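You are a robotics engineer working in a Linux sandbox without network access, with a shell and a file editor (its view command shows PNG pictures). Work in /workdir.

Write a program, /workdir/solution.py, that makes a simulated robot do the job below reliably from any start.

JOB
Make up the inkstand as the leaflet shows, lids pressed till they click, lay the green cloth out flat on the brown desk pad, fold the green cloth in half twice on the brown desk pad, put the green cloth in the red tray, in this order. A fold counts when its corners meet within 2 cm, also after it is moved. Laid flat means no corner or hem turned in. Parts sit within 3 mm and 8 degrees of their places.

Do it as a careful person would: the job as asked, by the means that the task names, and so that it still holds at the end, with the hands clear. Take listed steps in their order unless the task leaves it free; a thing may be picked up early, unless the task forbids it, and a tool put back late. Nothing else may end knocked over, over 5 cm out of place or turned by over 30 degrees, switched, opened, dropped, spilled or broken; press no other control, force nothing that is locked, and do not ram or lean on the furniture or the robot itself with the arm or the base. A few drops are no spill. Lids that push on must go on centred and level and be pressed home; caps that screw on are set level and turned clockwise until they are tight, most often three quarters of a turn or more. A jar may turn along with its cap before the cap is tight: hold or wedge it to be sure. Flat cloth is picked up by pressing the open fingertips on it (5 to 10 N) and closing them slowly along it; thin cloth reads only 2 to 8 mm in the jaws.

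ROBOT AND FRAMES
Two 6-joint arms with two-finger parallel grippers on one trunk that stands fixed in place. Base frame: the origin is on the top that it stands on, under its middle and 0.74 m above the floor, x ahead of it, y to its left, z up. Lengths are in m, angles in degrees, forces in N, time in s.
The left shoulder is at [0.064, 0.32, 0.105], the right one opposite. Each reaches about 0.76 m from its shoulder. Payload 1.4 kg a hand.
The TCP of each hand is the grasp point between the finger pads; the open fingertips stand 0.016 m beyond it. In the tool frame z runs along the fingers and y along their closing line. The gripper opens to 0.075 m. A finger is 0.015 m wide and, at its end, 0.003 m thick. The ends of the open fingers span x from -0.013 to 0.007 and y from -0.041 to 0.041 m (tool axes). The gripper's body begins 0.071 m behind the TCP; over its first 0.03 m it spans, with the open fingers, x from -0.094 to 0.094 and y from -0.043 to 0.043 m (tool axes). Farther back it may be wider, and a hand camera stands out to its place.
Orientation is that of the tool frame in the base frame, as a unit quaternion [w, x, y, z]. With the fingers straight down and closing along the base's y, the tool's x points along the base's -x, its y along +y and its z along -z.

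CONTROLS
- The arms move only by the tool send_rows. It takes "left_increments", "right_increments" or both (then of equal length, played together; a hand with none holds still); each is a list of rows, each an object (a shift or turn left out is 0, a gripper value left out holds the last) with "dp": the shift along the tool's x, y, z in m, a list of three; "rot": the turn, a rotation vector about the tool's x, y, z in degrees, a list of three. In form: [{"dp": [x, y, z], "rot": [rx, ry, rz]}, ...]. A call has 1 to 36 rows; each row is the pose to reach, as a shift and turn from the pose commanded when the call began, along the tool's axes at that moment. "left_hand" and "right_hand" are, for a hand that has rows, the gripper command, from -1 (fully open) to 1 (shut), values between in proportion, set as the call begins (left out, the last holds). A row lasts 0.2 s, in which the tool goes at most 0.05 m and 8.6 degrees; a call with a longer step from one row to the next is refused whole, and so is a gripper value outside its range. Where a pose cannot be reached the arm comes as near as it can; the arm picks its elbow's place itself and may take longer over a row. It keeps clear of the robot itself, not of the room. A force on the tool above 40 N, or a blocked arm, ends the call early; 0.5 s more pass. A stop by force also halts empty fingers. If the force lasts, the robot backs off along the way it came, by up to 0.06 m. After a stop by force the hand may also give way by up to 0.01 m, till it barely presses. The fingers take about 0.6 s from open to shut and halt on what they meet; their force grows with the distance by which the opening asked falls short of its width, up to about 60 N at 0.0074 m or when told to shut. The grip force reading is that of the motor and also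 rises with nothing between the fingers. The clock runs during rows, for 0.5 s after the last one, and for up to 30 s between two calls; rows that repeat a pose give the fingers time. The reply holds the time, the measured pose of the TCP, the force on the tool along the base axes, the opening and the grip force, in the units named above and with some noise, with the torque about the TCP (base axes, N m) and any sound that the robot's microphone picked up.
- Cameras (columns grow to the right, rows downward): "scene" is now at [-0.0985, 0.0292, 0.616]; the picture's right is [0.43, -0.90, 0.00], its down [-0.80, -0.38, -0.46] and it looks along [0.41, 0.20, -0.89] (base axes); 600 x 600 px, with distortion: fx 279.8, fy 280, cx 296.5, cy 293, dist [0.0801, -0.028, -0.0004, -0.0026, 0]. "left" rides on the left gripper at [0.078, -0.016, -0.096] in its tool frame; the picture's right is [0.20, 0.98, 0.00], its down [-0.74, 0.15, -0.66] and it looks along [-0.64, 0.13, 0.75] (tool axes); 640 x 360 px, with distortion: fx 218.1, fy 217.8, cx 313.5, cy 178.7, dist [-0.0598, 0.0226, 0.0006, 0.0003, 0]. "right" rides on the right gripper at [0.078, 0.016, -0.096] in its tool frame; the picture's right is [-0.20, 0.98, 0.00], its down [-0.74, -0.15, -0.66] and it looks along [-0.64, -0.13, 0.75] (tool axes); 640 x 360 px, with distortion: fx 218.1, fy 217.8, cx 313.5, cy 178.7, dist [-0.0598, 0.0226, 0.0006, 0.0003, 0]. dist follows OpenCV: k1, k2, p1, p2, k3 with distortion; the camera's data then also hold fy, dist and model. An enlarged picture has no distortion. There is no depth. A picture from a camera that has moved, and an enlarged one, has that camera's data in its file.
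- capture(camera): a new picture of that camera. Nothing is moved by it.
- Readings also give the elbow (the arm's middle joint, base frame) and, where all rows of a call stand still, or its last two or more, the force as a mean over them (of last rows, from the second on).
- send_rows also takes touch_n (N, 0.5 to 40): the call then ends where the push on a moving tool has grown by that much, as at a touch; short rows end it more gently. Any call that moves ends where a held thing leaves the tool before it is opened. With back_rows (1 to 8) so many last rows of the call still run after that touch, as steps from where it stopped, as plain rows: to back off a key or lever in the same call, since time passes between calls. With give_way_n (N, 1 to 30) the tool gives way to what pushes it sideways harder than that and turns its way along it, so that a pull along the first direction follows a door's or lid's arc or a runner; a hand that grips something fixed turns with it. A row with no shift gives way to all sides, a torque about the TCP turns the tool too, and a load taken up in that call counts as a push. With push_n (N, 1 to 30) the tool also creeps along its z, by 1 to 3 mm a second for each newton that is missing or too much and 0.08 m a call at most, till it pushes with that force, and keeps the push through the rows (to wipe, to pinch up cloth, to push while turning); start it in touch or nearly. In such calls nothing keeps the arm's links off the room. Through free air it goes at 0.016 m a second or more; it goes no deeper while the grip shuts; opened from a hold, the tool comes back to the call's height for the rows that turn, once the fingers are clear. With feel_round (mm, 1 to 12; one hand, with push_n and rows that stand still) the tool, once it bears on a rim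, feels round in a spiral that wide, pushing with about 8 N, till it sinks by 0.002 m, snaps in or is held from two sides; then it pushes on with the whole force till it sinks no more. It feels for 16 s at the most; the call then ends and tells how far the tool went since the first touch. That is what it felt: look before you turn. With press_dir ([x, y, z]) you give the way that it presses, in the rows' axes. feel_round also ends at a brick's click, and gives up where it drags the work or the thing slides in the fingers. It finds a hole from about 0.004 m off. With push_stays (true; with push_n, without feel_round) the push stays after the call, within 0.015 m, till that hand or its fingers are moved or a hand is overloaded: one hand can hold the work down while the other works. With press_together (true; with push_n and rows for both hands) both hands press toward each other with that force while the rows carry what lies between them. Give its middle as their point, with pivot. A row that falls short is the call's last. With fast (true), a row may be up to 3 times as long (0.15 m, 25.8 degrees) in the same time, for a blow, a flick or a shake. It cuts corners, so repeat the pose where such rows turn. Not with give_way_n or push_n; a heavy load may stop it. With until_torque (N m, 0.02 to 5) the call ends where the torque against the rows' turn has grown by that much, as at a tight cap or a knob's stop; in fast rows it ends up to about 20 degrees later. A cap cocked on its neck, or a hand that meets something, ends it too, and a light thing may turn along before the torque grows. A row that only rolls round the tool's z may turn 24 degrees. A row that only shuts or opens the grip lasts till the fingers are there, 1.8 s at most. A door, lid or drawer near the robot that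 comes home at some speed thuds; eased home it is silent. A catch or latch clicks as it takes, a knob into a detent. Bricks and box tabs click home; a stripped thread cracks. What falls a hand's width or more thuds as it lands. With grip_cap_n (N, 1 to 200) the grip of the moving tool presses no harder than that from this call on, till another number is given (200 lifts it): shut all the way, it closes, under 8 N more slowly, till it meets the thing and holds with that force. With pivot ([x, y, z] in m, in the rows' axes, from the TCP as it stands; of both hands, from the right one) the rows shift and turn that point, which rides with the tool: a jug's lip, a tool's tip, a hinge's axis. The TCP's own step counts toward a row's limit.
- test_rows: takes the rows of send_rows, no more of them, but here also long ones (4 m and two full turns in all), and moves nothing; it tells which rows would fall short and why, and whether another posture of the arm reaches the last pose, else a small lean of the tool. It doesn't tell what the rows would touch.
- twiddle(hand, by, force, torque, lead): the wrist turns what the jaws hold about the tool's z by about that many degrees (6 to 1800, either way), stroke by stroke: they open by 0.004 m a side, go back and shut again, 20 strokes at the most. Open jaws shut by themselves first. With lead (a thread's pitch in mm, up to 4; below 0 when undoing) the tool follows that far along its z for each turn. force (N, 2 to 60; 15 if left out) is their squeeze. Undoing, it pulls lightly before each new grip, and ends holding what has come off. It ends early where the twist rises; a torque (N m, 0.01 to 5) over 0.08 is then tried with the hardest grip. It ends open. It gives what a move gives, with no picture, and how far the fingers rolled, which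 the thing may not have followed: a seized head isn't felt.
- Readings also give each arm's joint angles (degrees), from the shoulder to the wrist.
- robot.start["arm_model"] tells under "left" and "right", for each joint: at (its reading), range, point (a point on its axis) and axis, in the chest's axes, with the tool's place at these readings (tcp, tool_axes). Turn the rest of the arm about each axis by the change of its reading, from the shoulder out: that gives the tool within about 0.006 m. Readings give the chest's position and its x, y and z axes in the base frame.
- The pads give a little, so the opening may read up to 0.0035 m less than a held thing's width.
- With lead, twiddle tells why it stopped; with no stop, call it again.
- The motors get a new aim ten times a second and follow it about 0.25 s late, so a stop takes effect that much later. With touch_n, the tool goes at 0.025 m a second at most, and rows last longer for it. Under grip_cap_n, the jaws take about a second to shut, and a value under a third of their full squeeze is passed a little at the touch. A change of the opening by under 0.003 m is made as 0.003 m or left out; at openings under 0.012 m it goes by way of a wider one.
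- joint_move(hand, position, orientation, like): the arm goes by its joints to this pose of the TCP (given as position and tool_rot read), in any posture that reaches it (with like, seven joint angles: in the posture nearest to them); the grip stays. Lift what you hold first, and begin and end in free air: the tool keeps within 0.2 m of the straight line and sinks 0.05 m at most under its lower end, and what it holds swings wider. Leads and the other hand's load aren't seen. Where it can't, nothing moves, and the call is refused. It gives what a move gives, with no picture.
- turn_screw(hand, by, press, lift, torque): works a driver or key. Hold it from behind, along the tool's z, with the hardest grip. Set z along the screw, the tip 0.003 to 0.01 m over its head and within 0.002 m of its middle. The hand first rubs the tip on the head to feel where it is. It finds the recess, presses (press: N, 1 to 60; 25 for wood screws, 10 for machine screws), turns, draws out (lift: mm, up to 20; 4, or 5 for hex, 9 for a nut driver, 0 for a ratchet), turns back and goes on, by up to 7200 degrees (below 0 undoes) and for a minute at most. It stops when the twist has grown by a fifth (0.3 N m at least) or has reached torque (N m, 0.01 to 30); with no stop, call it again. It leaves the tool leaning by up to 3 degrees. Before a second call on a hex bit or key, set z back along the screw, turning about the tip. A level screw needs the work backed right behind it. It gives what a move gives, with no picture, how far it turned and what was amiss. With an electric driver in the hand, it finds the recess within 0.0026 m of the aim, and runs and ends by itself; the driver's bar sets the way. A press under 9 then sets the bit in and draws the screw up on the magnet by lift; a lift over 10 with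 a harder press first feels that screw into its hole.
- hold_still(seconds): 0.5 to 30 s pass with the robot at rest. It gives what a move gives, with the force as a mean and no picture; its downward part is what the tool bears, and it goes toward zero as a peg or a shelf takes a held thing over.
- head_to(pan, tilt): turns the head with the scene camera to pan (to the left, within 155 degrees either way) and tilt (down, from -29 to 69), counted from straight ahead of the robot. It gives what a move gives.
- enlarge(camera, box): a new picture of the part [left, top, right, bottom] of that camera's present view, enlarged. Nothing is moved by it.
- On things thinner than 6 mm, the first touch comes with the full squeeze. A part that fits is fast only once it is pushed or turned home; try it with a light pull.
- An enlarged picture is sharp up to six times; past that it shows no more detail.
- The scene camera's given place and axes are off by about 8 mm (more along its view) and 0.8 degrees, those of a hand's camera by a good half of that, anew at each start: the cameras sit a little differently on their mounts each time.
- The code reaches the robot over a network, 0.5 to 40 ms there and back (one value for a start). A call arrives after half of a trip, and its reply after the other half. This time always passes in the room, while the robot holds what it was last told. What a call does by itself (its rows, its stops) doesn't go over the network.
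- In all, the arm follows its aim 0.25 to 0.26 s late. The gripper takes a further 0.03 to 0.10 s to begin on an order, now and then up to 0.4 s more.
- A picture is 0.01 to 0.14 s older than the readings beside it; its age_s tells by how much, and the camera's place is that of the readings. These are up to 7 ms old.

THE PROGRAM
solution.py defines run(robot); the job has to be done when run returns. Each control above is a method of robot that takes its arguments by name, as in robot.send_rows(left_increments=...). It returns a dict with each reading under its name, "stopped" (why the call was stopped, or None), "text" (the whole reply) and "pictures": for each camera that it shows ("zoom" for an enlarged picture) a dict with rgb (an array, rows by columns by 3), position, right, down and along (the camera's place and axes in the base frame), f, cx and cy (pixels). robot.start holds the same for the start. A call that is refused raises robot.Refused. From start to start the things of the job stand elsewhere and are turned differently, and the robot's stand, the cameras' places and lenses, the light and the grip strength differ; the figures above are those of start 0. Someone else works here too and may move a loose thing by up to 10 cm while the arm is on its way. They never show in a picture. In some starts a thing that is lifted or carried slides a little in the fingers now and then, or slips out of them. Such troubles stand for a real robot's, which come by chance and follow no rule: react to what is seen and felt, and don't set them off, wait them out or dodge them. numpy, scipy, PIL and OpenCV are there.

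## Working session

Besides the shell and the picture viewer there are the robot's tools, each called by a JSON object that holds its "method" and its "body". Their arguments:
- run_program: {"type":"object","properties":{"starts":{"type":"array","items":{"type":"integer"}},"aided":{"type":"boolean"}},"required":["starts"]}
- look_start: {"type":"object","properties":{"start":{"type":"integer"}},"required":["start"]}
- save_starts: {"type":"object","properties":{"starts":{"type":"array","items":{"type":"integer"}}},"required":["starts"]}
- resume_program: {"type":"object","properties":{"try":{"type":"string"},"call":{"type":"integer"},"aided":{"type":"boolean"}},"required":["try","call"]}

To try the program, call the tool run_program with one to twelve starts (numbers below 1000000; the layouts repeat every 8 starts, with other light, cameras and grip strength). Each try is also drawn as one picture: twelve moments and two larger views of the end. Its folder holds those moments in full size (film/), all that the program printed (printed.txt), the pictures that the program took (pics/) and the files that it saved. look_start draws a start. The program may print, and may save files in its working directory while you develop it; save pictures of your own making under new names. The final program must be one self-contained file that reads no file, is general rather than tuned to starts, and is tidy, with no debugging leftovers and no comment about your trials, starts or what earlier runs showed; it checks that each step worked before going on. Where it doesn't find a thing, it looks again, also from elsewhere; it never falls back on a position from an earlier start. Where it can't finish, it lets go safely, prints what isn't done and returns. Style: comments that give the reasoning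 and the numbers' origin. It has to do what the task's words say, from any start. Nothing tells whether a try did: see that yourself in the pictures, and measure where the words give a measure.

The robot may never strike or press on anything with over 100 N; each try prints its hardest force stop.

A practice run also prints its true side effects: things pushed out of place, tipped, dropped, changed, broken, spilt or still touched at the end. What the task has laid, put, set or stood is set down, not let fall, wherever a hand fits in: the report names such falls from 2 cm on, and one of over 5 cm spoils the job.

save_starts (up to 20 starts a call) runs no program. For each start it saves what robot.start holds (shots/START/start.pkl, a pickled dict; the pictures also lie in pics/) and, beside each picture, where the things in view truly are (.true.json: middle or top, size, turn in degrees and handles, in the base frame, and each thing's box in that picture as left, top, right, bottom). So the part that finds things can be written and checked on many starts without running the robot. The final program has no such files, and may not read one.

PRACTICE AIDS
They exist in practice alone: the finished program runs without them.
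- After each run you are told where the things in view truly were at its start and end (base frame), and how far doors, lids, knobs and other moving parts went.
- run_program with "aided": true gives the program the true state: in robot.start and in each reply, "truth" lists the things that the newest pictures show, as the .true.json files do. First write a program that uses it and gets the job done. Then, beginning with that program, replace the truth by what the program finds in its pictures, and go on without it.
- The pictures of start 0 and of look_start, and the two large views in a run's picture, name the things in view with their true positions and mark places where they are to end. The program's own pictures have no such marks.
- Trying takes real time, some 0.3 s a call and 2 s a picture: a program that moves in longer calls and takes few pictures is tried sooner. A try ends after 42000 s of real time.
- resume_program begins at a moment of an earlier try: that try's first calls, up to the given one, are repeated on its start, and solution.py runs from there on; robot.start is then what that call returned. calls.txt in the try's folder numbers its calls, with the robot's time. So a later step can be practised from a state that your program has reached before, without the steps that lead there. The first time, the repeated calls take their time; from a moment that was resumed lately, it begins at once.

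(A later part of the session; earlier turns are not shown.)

```bash
cd /workdir && wc -l src/*.py && cat tools/b.sh && cat src/p_fold.py
```

```text
   251 src/a_geo.py
   274 src/b_see.py
   356 src/c_rig.py
   198 src/d_cal.py
   108 src/dbg.py
     0 src/exp.py
   120 src/f_ink.py
   350 src/g_ink.py
   167 src/m_cloth.py
   259 src/n_cloth.py
   345 src/p_fold.py
  2428 total
#!/bin/bash
cd /workdir/src; cat [a-y]_*.py dbg.py ${1:-exp.py} > ../solution.py; python3 -m py_compile ../solution.py


# ------------------------------------------- spreading, folding and stowing

HALF = CLOTH_SIDE / 2


def inspect(rig):
    step_aside(rig)
    return PATCH(rig, 'p')


def lane(rig):
    """The y along which the spread cloth keeps clear of the things on either side of the pad."""
    return rig.model['pad'][1] - 0.015


def pad_front(rig):
    return rig.model['pad'][0] + PAD_SIDE / 2


def take_far_edge(rig, width, y, jut):
    """Slide the cloth until its far edge juts over the desk's, and scoop up both ends of that edge.

    Cloth follows a pull but not a push, so no end is moved back. An overhang droops and then cannot
    be measured, so the last pull starts from a place seen, and is nearly straight.
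    Returns the distance of the hands, and how far the cloth reaches out beside the right and the left one.
    """
    patch = inspect(rig)
    ends, pulls = patch.far_edge(width), 0
    if ends is None:
        raise Trouble('the cloth shows no straight edge')
    for first in (True, False, False, False, False):
        LOG('ends', ends.ravel())
        jutting = ends[:, 0] > rig.brink + (0.002 if pulls < 2 else -0.004)
        if jutting.all():
            break
        way = heading(ends[1] - ends[0])
        spots = ends + np.outer([1, -1], toward(way)) * 0.022 + 0.05 * toward(way + 90)
        if first and abs(way - 90) > 8:
            x = max(rig.brink - 0.025, ends[:, 0].max())
        else:
            x, pulls = rig.brink + (0.012 if pulls else jut), pulls + 1
        ends[jutting, 0] = x
        slide(rig, dict(zip(rig.arms, spots)), ends.mean(0), [x, y if first else ends[:, 1].mean()], 90 - heading(ends[1] - ends[0]))
        patch = inspect(rig)
        ends = patch.far_corners()
    else:
        raise Trouble('the cloth does not slide')
    across = CLOTH_PLAN.xy[patch.mask & (np.abs(CLOTH_PLAN.xy[..., 0] - rig.brink + 0.008) < 0.003), 1]
    scoop(rig, {rig.right: across.min(), rig.left: across.max()})
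    right, left = rig.right.spot, rig.left.spot
    return length(left - right), (right[1] - across.min(), across.max() - left[1])


def lead_of_edge(rig, span):
    """How far the scooped edge reaches out beyond the fingers."""
    middle = (rig.left.spot + rig.right.spot) / 2
    rim = PATCH(rig, 'held', z=middle[2]).rim - middle[:2]
    return np.clip(np.mean([rim[np.abs(rim[:, 1] - k * (span / 2 - 0.02)) < 0.008, 0].max() for k in (1, -1)]), 0, 0.03)


def draw_in(rig, patch):
    """Pull cloth that hangs over the desk's edge back onto the pad; if it is spread, by its near side."""
    ends = patch.quadrangle()[[1, 0]]
    way = heading(ends[1] - ends[0])
    near = pad_front(rig) + 0.004 - CLOTH_SIDE
    if patch.area > 0.6 * CLOTH_SIDE ** 2 and ends[:, 0].max() > near + 0.008:
        spots = ends + np.outer([0.025, -0.04], toward(way)) + 0.06 * toward(way - 90)
        spots = dict(zip(rig.arms, [patch.within(spot, 0.015) for spot in spots]))
        return slide(rig, spots, ends.mean(0), [near, lane(rig)], 90 - way)
    spots = [patch.within([rig.brink - 0.16, patch.middle[1] + side], 0.015) for side in (-0.11, 0.11)]
    spots = dict(zip(rig.arms, spots)) if spots[1][1] - spots[0][1] > 0.13 else {rig.right: patch.within(np.mean(spots, 0), 0.015)}
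    slide(rig, spots, patch.middle, [patch.middle[0] - 0.07, lane(rig) - 0.02], 0)


def tauten(rig, place):
    """Lift the cloth and draw the hands apart until it pulls, or as far as a hem reaches; returns their distance."""
    left, right = rig.left, rig.right
    least = np.clip(length(left.spot - right.spot) - 0.01, 0.085, 0.24)
    turned = wrap(heading(left.spot - right.spot) - 90)
    carry(rig, {arm: [[*arm.spot[:2], 0.12, arm.yaw],
                      [*(place + [0, -MIRROR[arm.side] * least / 2, 0]), np.clip(arm.yaw - turned, -30, 50)]]
                for arm in rig.arms})
    for span in np.arange(least, CLOTH_SIDE - 0.02, 0.012):
        carry_between(rig, [(*place, span, 0)])
        pull = (right.force[1] - left.force[1]) / 2
        check_hold(rig.arms)
        if pull > 5:
            break
    LOG('   tauten %.3f -> %.3f %.1f' % (least, span, pull))
    return max(least, span - 0.02)


def stances_on_hem(rig, patch, tried, turn):
    """Stances for the two hands on the ends of the likeliest hem, the farther one first.

    A hem that is turned from y by about this angle is preferred, and so is one that was not tried before.
    """
    stances, options = functools.lru_cache(None)(stances_on), []
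    for doubt, i, j in patch.hems():
        if options and doubt > min(option[0] for option in options):
            break
        if patch.area > HEAP:  # what was held last lies near, and may be twisted
            doubt += np.interp(patch.rim[[i, j], 0], [rig.brink - 0.25, rig.brink - 0.19], [1, 0]).sum()
        for one, other, flipped in (((i, 1), (j, -1), 0), ((j, -1), (i, 1), 0.5)):
            turned = abs(wrap(heading(patch.rim[one[0]] - patch.rim[other[0]]) - 90))
            for left, right in itertools.product(stances(rig.left, patch, *one), stances(rig.right, patch, *other)) if turned < 110 else ():
                again = sum(max(length(left.spot - a), length(right.spot - b)) < 0.025 for a, b in tried)
                options.append((doubt + flipped + 2 * again + (left.cost + right.cost) / 2
                                + ((turned - turn) / (40 if turn or patch.area < HEAP else 100)) ** 2
                                + (max(0, 1 - left.shut.apart(right.shut)) / 2) ** 2
                                + (max(0, 0.12 - length(left.ridge - right.ridge)) / 0.035) ** 2, left, right))
    for c, left, right in sorted(options, key=lambda o: o[0])[:3]: LOG('option', left.spot.round(3), right.spot.round(3), '%.1f %.1f %.1f = %.1f' % (left.cost, right.cost, left.shut.apart(right.shut), c))
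    if not options:
        raise Trouble('the hands cannot get at the cloth')
    _, left, right = min(options, key=lambda option: option[0])
    tried.append((left.spot, right.spot))
    return (left, right) if left.spot[0] > right.spot[0] + 0.1 else (right, left)


def make_room(rig, first, second):
    """Lean the hand that has pinched away from where the other will, and draw it back no more than it must."""
    nearest = min(second.open, second.shut, key=first.shut.apart)
    for back in np.arange(0, 0.1, 0.015):
        move = at(back * unit(first.ridge - second.ridge), back / 3)
        with contextlib.suppress(Trouble):
            wish = (first.arm.spot + move, down(first.yaw, first.pitch))
            if length(compromise({first.arm: wish}, beside=nearest)[0]) < 45:
                break
    else:
        raise Trouble('the hands are in each other\'s way')
    shift(rig, {first.arm: move}, beside=nearest)


def pull_open(rig, first, second):
    """Pinch both ends of a hem, hang the cloth over the desk's edge and drag it in, which smooths its far half."""
    pinch(first)
    make_room(rig, first, second)
    pinch(second)
    y = lane(rig) - 0.015
    span = tauten(rig, np.array([rig.brink - 0.06, y, 0.32])); SEE(rig, 'taut')
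    way = [(0.035, 0.28), (0.04, 0.12), (-0.04, 0.04), (-0.20, 0.04), (-0.24, 0.08), (-0.285, 0.02)]
    carry_between(rig, [(rig.brink + x, y, z, span, 0) for x, z in way])
    let_go(rig, rig.arms)


def hang_out(rig, width):
    """Lift the cloth by its far corners until the near ones fall open, and lay it down outward.

    The hem must trail as it lands, or it tucks under; so the cloth is laid too far out, to be drawn in next.
    """
    y, near, far = lane(rig), FOOT['left'][0] + 0.14, rig.brink + 0.05  # no nearer can the left hand be held that high
    span, _ = take_far_edge(rig, width, y, 0.016)
    carry_between(rig, [(x, y, z, span, 0) for x, z in [(rig.brink - 0.02, 0.15), (near + 0.1, 0.325), (near, 0.325)]])
    rig.robot.hold_still(seconds=1.5); SEE(rig, 'hang', HB - [0.15, 0, 0])
    way = [(near, 0.295), (near + 0.08, 0.262), (far - 0.025, 0.045), (far, 0.008)]
    carry_between(rig, [(x, y, z, span, 0) for x, z in way], step=0.015)
    check_hold(rig.arms)
    slip_out(rig)


def lies_flat(rig):
    """Whether the cloth lies flat. The left shoulder hides one corner from the head, so the right hand looks there."""
    rig.right.go(*rig.right.lean([0.24, lane(rig) + 0.02, 0.10], 110))
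    second = rig.right.look(); SAVE('second', second.rgb)
    step_aside(rig)
    patch = Patch(rig, second=second); SHOWP(patch, 'flat')
    LOG('creased', patch.creased.sum())
    return is_oblong(patch, CLOTH_SIDE, CLOTH_SIDE, 0.011)


def is_oblong(patch, along_x, along_y, slack):
    """Whether the outline has four straight sides of these lengths that run out into its corners."""
    q = patch.quadrangle()
    off = length(q - np.roll(q, -1, 0)) - [along_y, along_x] * 2
    blunt, ragged = cdist(q, patch.rim).min(1), patch.off_sides(q).min(0).max()
    LOG('oblong off', (off * 1000).round(), 'blunt', (blunt * 1000).round(), 'ragged %.0f' % (ragged * 1000), 'skew %.1f' % wrap(heading(q[0] + q[3] - q[1] - q[2]) - heading(q[2] + q[3] - q[0] - q[1]) - 90), q.mean(0))
    return max(np.ptp(off) / 1.7, abs(off.mean()), blunt.max(), ragged) < slack


def spread_out(rig):
    """Work on the cloth, whatever its state, until it lies flat on the pad."""
    tried, hung = [], False
    for _ in range(28):
        try:
            patch = inspect(rig); MARK(rig, 'spread%d' % _calls[0])
            edge = patch.far_edge(CLOTH_SIDE, 0.08) if patch.area > 0.6 * CLOTH_SIDE ** 2 else None
            width = 0 if edge is None else length(edge[1] - edge[0])
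            if patch.middle[1] < rig.model['pad'][1] - PAD_SIDE / 2 + 0.03:
                fetch_back(rig, patch)
            elif (patch.rim[:, 0] > rig.brink - 0.003).sum() * STRIDE > (0.06 if width else 0.02):
                draw_in(rig, patch)
            elif patch.area > 0.9 * CLOTH_SIDE ** 2 and lies_flat(rig):
                if patch.far_corners()[:, 0].mean() < pad_front(rig) + 0.015:
                    return
                draw_in(rig, patch)
            elif width > CLOTH_SIDE - 0.018 or (width and not hung):
                hung = True
                hang_out(rig, width)
            elif patch.area < HEAP and patch.middle[0] < rig.brink - 0.2:  # too near for the left hand
                slide(rig, {rig.right: patch.middle}, patch.middle, [rig.brink - 0.14, lane(rig) - 0.02], 0)
            else:
                # A strip that is turned in along one side stays so until the cloth is hung by a side.
                turn, hung = 90 * hung, False
                both = stances_on_hem(rig, patch, tried, turn); SHOWP(patch, 'q', [s.spot for s in both])
                pull_open(rig, *both)
        except MISHAPS as trouble:
            LOG('TROUBLE', trouble, WHERE(trouble))
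            put_down(rig)
    raise Trouble('the cloth does not come to lie flat')


def fetch_back(rig, patch):
    """Lift the cloth from where it lies beside the pad, as in the tray, and lower it onto the pad."""
    outer = patch.within(patch.middle, 0.6 * patch.depth.max())
    pinch(min((Stance(rig.right, outer - GATHER / 2 * toward(way), way, pitch, 0, 0)
               for way in (0, 90) for pitch in range(-16, 50, 8)), key=lambda each: each.cost))
    shift(rig, {rig.right: 0.27 * UP}, 0.025)
    put_down(rig)


def fold_once(rig):
    """Fold the flat cloth in half.

    Hung over the desk's edge and dragged in, its free half comes to lie smooth; the held edge is then
    brought out again to where the free one is seen, so the fingers let go just as they took hold.
    """
    y, front = lane(rig), pad_front(rig) - 0.01
    span, beside = take_far_edge(rig, CLOTH_SIDE, y, 0.016)
    lead = lead_of_edge(rig, span); LOG('lead', lead, span, beside)
    way = [(0, 0.05), (-0.03, 0.20), (0.012, 0.31), (0.04, 0.295), (0.03, 0.25)]
    carry_between(rig, [(rig.brink + x, y, z, span, 0) for x, z in way])
    carry_between(rig, [(front - back, y, z, span, 0) for back, z in [(0.058, 0.25), (0.14, 0.16), (0.11, 0.06)]], step=0.015)
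    check_hold(rig.arms)
    ends = PATCH(rig, 'half').far_edge(CLOTH_SIDE, 0.02)
    LOG('half', None if ends is None else ends.ravel())
    if ends is None:
        raise Trouble('the lower half does not lie smooth')
    turned = heading(ends[1] - ends[0]) - 90
    goal = placed([0.003 - lead, (beside[0] - beside[1]) / 2, 0], [*ends.mean(0), turned])[:2]  # the edge recedes by 3 mm as it falls
    way = [(0.03, 0.018), (0, 0.008)]
    carry_between(rig, [(*(goal - back * toward(turned)), z, span + 0.003, turned) for back, z in way], step=0.01)
    rig.look(); CLOTH('down')
    slip_out(rig)
    patch = inspect(rig)
    if not is_oblong(patch, HALF, CLOTH_SIDE, 0.015):
        raise Trouble('the corners of the first fold do not meet')
    return patch


def turn_round(rig, patch, reach, angle, goal):
    """Give the folded cloth a quarter turn, the hands pressing on two spots that lie at reach from its middle."""
    q = patch.quadrangle()
    middle, turned = q.mean(0), heading(q[0] + q[3] - q[1] - q[2]) - 90
    spots = placed(at(np.outer([-1, 1], reach), 0), [*middle, turned])[:, :2]
    slide(rig, dict(zip(rig.arms, spots)), middle, goal, angle - turned)


def fold_again(rig):
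    """Fold the doubled cloth, whose open side is on the right, by turning its far half over onto the near one.

    Its layers would shift if it hung free, so the near half stays down; it is only dragged out to where
    the left hand can reach it.
    """
    y = lane(rig) - 0.075
    span, beside = take_far_edge(rig, HALF, y, 0.02)
    lead = lead_of_edge(rig, span); LOG('lead', lead, span, beside)
    carry_between(rig, [(rig.brink + 0.01, y, 0.05, span, 0, 0), (rig.brink + 0.04, y, 0.11, span, 0, 0.15)], step=0.012)
    x, y = Patch(rig).near_corners().mean(0); CLOTH('dragged')
    arch = [(0.14, 0.125, 0.45), (0.07, 0.113, 0.7)]
    carry_between(rig, [(x + out, y, z, span, 0, flip) for out, z, flip in arch], step=0.012)
    check_hold(rig.arms)
    ends = PATCH(rig, 'half').near_corners(); LOG('near', ends.ravel())
    turned = heading(ends[1] - ends[0]) - 90 - 3  # the left hand leans, so its end lands 7 mm farther on
    goal = placed([lead + 0.002, beside[0] + span / 2, 0], [*ends[0], turned])[:2]
    arch = [(0.012, 0.06, 0.9), (0, 0.011, 1)]
    carry_between(rig, [(*(goal + out * toward(turned)), z, span, turned, flip) for out, z, flip in arch], step=0.012)
    rig.look(); CLOTH('down')
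    slip_out(rig)
    patch = inspect(rig); SPREAD('fold2')
    if not is_oblong(patch, HALF, HALF, 0.014):
        raise Trouble('the corners of the second fold do not meet')
    return patch


def stow(rig):
    """Carry the folded cloth to the tray by an open side, so that its corners stay clamped together."""
    y = lane(rig) - 0.05
    span, _ = take_far_edge(rig, HALF, y, 0.024)
    if rig.right.width < 0.0028:  # four layers read 3.3 mm, three 2.5 mm
        raise Trouble('a corner of the cloth lies short of the others')
    carry_between(rig, [(rig.brink - 0.04, y, 0.19, span, 0)])
    tray = find_tray(rig)
    for _ in range(3):  # the tray may have been moved meanwhile
        carry_between(rig, [(*placed([-0.085, 0, 0.19], tray), span, tray[2])])
        before, tray = tray, find_tray(rig); SAVE('tray', rig.look().rgb)
        if length(tray[:2] - before[:2]) < 0.02:
            break
    way = [(-0.085, 0.145), (-0.03, 0.11), (0.055, 0.018)]
    carry_between(rig, [(*placed([x, 0, z], before), span, before[2]) for x, z in way], step=0.015)
    check_hold(rig.arms)
    slip_out(rig)
    step_aside(rig)
    patch = PATCH(rig, 'end', z=0.012); SPREAD('end')
    inside = np.abs((patch.rim - before[:2]) @ rot('z', before[2])[:2, :2]).max() < 0.125
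    if not (is_oblong(patch, HALF, HALF, 0.018) and inside):
        raise Trouble('the cloth does not lie folded in the tray')


# ---------------------------------------------------------------- the job

def do_job(rig, steps):
    """Do the steps in their order, and keep in steps those that are still to do."""
    calibrate(rig); LOG('pad', rig.model['pad']); MARK(rig, 'cal')
    Inkstand(rig).make_up()
    cloth_steps = steps[1:]
    rig.brink = find_brink(rig); LOG('pad', rig.model['pad'], rig.brink); MARK(rig, 'ink')
    for tries_left in range(4, -1, -1):
        try:
            steps[:] = cloth_steps
            find_tray(rig)
            spread_out(rig); MARK(rig, 'flat%d' % tries_left)
            steps.pop(0)
            turn_round(rig, fold_once(rig), [0, 0.11], -90, [rig.brink - 0.19, lane(rig) - 0.03]); MARK(rig, 'turned%d' % tries_left)
            turn_round(rig, fold_again(rig), [0.044, 0.044], 90, [rig.brink - 0.13, lane(rig) - 0.04]); MARK(rig, 'square%d' % tries_left)
            steps.pop(0)
            stow(rig)
            steps.pop(0)
            return
        except MISHAPS as trouble:
            LOG('TROUBLE', trouble, WHERE(trouble))
            if not tries_left:
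                raise
            put_down(rig)


def main(robot):
    rig = Rig(Spy(robot))
    steps = ['make up the inkstand', 'lay the cloth out flat', 'fold the cloth twice', 'put the cloth in the tray']
    try:
        do_job(rig, steps)
    except MISHAPS as trouble:
        print('Not done: %s (%s).' % (', '.join(steps), trouble))
        put_down(rig) if rig.brink else withdraw(rig, rig.arms)
```

```bash
cd /workdir && cat /tmp/t23.py; cat src/dbg.py
```

```text
exec(open('/workdir/tools/lib.py').read())
LOG=lambda *a: print(*a) if a[0] in('tight',) else None
class P:
    def __init__(s,q): s.q=np.array(q)
    def quadrangle(s): return s.q
for run in ('073_start20','073_start18','073_start16','073_start21'):
    rig = ghostly(run); b=rig.brink; step_aside(rig)
    def rep_(t): print(run,t,round(rig.robot.least,2), rig.robot.where); rig.robot.least=9
    y=lane(rig)
    turn_round(rig,P([[0.24,y+.155],[0.24,y-.155],[0.395,y-.155],[0.395,y+.155]]),[0,0.11],-90,[b-0.19,y-0.03]); step_aside(rig); rep_('strip')
    y-=0.07
    turn_round(rig,P([[0.24,y+.078],[0.24,y-.078],[0.395,y-.078],[0.395,y+.078]]),[0.044,0.044],90,[b-0.13,lane(rig)-0.04]); step_aside(rig); rep_('square')
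    scoop(rig,{rig.right:0.05,rig.left:0.195}); rep_('scoop')
# ---- development only
import time, pickle, os, sys
from PIL import Image
np.set_printoptions(precision=4, suppress=True, linewidth=220, legacy='1.25')
_n = [0]; _log = open('log.txt', 'a'); _T0 = time.time(); _calls = [0]; _t = [0.0]; TRUTH = {}
def LOG(*a):
    print('[%d %.0fs]' % (_calls[0], _t[0]), *a, file=_log, flush=True)
def SAVE(name, im):
    _n[0] += 1
    Image.fromarray(np.clip(im, 0, 255).astype(np.uint8)).save('d%03d_%s.jpg' % (_n[0], name.split(' ')[0]), quality=88)
    return _n[0]
def DRAW(v, Es, sc=1):
    im = cv2.resize(np.clip(v.rgb if hasattr(v, 'rgb') else v, 0, 255).astype(np.uint8), None, fx=sc, fy=sc, interpolation=cv2.INTER_CUBIC)
    for E, col in zip(Es, [(0, 255, 0), (255, 0, 255), (0, 255, 255), (0, 0, 255)] * 9):
        for q in np.asarray(E).reshape(-1, 2):
            cv2.circle(im, tuple(int(round(t)) for t in np.clip((q + 0.5) * sc - 0.5, -9, 9999)), 1, col, -1)
    return im
def DEBUG_FIT(name, fit):
    uv = fit.outline(fit.x)[:, 0]
    im = DRAW(fit.view, [uv[fit.found], uv[~fit.found]])
    im[cv2.Canny((fit.hidden * 255).astype(np.uint8), 50, 100) > 0] = (0, 0, 255)
    k = SAVE(name, im)
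    LOG('fit', k, name, 'n', fit.count, 'share %.2f surprise %.1f rms %.2f' % (fit.share, fit.surprise, fit.misfit(fit.x).std() if fit.count else 0))
class Spy:
    def __init__(s, robot):
        s._r = robot; s.start = robot.start; s.Refused = robot.Refused; s.note(robot.start)
    def note(s, r):
        T = r.get('truth') or []
        if isinstance(T, dict): T = T.get('things', [])
        for n in set(t['name'] for t in T): TRUTH[n] = [t for t in T if t['name'] == n]
    def __getattr__(s, k):
        def f(**kw):
            r = getattr(s._r, k)(**kw); _calls[0] += 1; _t[0] = r.get('t', _t[0]); s.note(r)
            if k not in ('capture', 'enlarge'):
                extra = [l for l in r['text'].split('\n') if not l.startswith(('left_', 'right_', 'chest', 'head', 't:', 'left joints allow', 'right joints allow', 'stops so far'))]
                if extra: LOG('   >>', k, extra)
                if any('would meet' in l or 'leant' in l for l in extra): LOG('   POSES', [r[a + b] for a in ('left', 'right') for b in ('_position', '_tool_rot', '_width')])
            return r
        return f
def CLOTH(tag=''):
    for t in TRUTH.get('green cloth', []):
        LOG('CLOTH', tag, t.get('own_corners'), t.get('lies_open'), t.get('top_z'), {k: t[k] for k in t if k not in ('name', 'centre', 'corners', 'top_z', 'own_corners', 'lies_open', 'box')})
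def MARK(rig, tag, **extra):
    m = rig.model
    pickle.dump(dict(model=(m.slots, m.x, m.prior, m.sd, m.cov), arms=[(a.aim, a.opening, a.mount, a.lens.__dict__) for a in (rig.left, rig.right)], head=rig.head.__dict__, start=rig.robot.start, calls=_calls[0], extra=extra, state=[{k: getattr(a, k) for k in ('yaw', 'tilt', 'inner') if hasattr(a, k)} for a in (rig.left, rig.right)], more={k: v for k, v in rig.__dict__.items() if k not in ('robot', 'model', 'left', 'right', 'head', 'arms')}), open('mark_%s.pkl' % tag, 'wb'))
    LOG('MARK', tag)
def RESUME(robot, path, call=0):
    d = pickle.load(open(path, 'rb')); robot = Spy(robot); robot.start = d['start']; rig = Rig(robot); m = rig.model
    m.slots, m.x, m.prior, m.sd, m.cov = d['model']; rig.head.__dict__ = d['head']; _calls[0] = call or d['calls']
    r = robot.hold_still(seconds=0.5)
    for a, s in zip((rig.left, rig.right), d['arms']):
        a.aim, a.opening, a.mount, a.lens.__dict__ = s; a.take_readings(r)
    for a, s in zip((rig.left, rig.right), d.get('state', ())): a.__dict__.update(s)
    rig.__dict__.update(d.get('more', {}))
    return rig, d['extra']
PADBOX = at(np.array([[0, 0], [0.45, 0], [0.45, 0.42], [0.1, 0.42]]), 0.0)
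def SHOT(rig, tag, z=0.0):
    v = rig.look(np.r_[PADBOX, at(np.array([[0.25, 0.15]]), z)]); SAVE(tag, v.rgb); CLOTH(tag); return v
def CORNERS():
    return np.array(TRUTH['green cloth'][0]['own_corners'])
def TEST(arm, poses):
    rows = [{'dp': (arm.aim[1].T @ (p - arm.aim[0])).tolist(), 'rot': turn_of(arm.aim[1].T @ R).tolist()} for p, R in map(arm.as_read, poses)]
    return arm.rig.robot._r.test_rows(**{arm.side + '_increments': rows})['text']
def PATCH(rig, tag, marks=(), z=0.002):
    P = Patch(rig, z); SHOWP(P, tag, marks); return P
def SHOWP(P, tag, marks=()):
    im = CLOTH_PLAN.picture(P.view, 0.002)[0]
    pts = [CLOTH_PLAN.pixel(P.rim[::3]), CLOTH_PLAN.pixel(CORNERS()) if TRUTH else []]
    im = DRAW(im * (170 / np.percentile(im[..., 0], 70)), pts)
    for q in pts[1]: cv2.circle(im, tuple(int(t) for t in q), 4, (255, 0, 255), 1)
    for m in marks: cv2.circle(im, tuple(int(t) for t in CLOTH_PLAN.pixel(np.asarray(m))), 6, (0, 255, 255), 2)
    k = SAVE(tag, im[::-1, ::-1][30:480, 70:620]); CLOTH('%d %s area %.2f' % (k, tag, P.area / CLOTH_SIDE ** 2))
    pickle.dump((P.rim, P.view.__dict__, CORNERS() if TRUTH else None), open('patch%03d.pkl' % k, 'wb')) if 0 else None
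HB = np.array([[0.38, 0.38, 0], [0.38, -0.05, 0.32], [0.38, 0.38, 0.32], [0.38, -0.05, 0.]])
def SEE(rig, tag, B=None):
    v = rig.look(HB if B is None else B); CLOTH(tag); SAVE(tag, DRAW(v, [[], v.project(CORNERS())] if TRUTH else [])[80:520]); return v
def NEAR(rig, tag, p, r=0.05):
    v = rig.look(np.asarray(p) + r * unit(AROUND), 0); SAVE(tag, cv2.resize(v.rgb, (300, 300), interpolation=cv2.INTER_AREA) * 1.2); return v
def HAND(arm, tag):
    v = arm.look(TIPS + 0.04 * unit(AROUND), 0); SAVE(tag, cv2.resize(v.rgb[:, 140:500], (300, 300), interpolation=cv2.INTER_AREA) * 1.2); return v
def HANDS(rig):
    return np.vstack([cv2.resize(arm.look(TIPS + [0, arm.inner * arm.width / 2, -0.01] + 0.035 * unit(AROUND), 0).rgb[:, 140:500], (300, 300), interpolation=cv2.INTER_AREA) * 1.2 for arm in rig.arms])
TURN = [float(os.environ.get('TURN', 35))]
def WHERE(e):
    import traceback; return [f.name for f in traceback.extract_tb(e.__traceback__)][1:]
TN = {'inkwell': 'inkwell', 'lid': 'inkwell lid', 'socket': 'pen socket', 'shaker': 'sand shaker', 'pen': 'desk pen'}
def ERR(part, where):
    c = placed([0, 0, part.height / 2], where); ts = TRUTH.get(TN[part.kind])
    if not ts: return ''
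    t = min(ts, key=lambda t: length(t['centre'] - c))
    return 'err %s tilt %s' % (((c - t['centre']) * 1000).round(1), t.get('tilt')) + (' yaw %.1f' % wrap(where[2] - t['yaw'], 90) if part.kind == 'inkwell' else '')
def TRUE(part, seat=False):
    ts = TRUTH.get(TN[part.kind])
    if not ts: return ''
    if not seat: return [(t['centre'], t.get('tilt')) for t in ts]
    b = TRUTH['inkstand base'][0]
    cs = [placed([k * part.slot, 0, part.home + part.height / 2], [*b['centre'][:2], b['yaw']]) for k in (1, -1)]
    t, c = min(((t, cs[0]) for t in ts), key=lambda u: length(u[0]['centre'] - u[1]))
    return 'off %s tilt %s' % (((t['centre'] - c) * 1000).round(), t.get('tilt'))
def SPREAD(tag):
    if not TRUTH: return
    c = CORNERS(); LOG('SPREAD', tag, '%.0f' % (1000 * cdist(c, c).max()), ((c - c.mean(0)) * 1000).round().astype(int).tolist(), c.mean(0).round(3), TRUTH['green cloth'][0].get('top_z'))
def run(robot):
    import traceback
    try: main(robot)
    except Exception as e: LOG('FAILED', repr(e), [(f.name, f.lineno) for f in traceback.extract_tb(e.__traceback__)][1:])
def START():
    return int(os.getcwd().split('start')[-1]) if 'start' in os.getcwd() else 0
```

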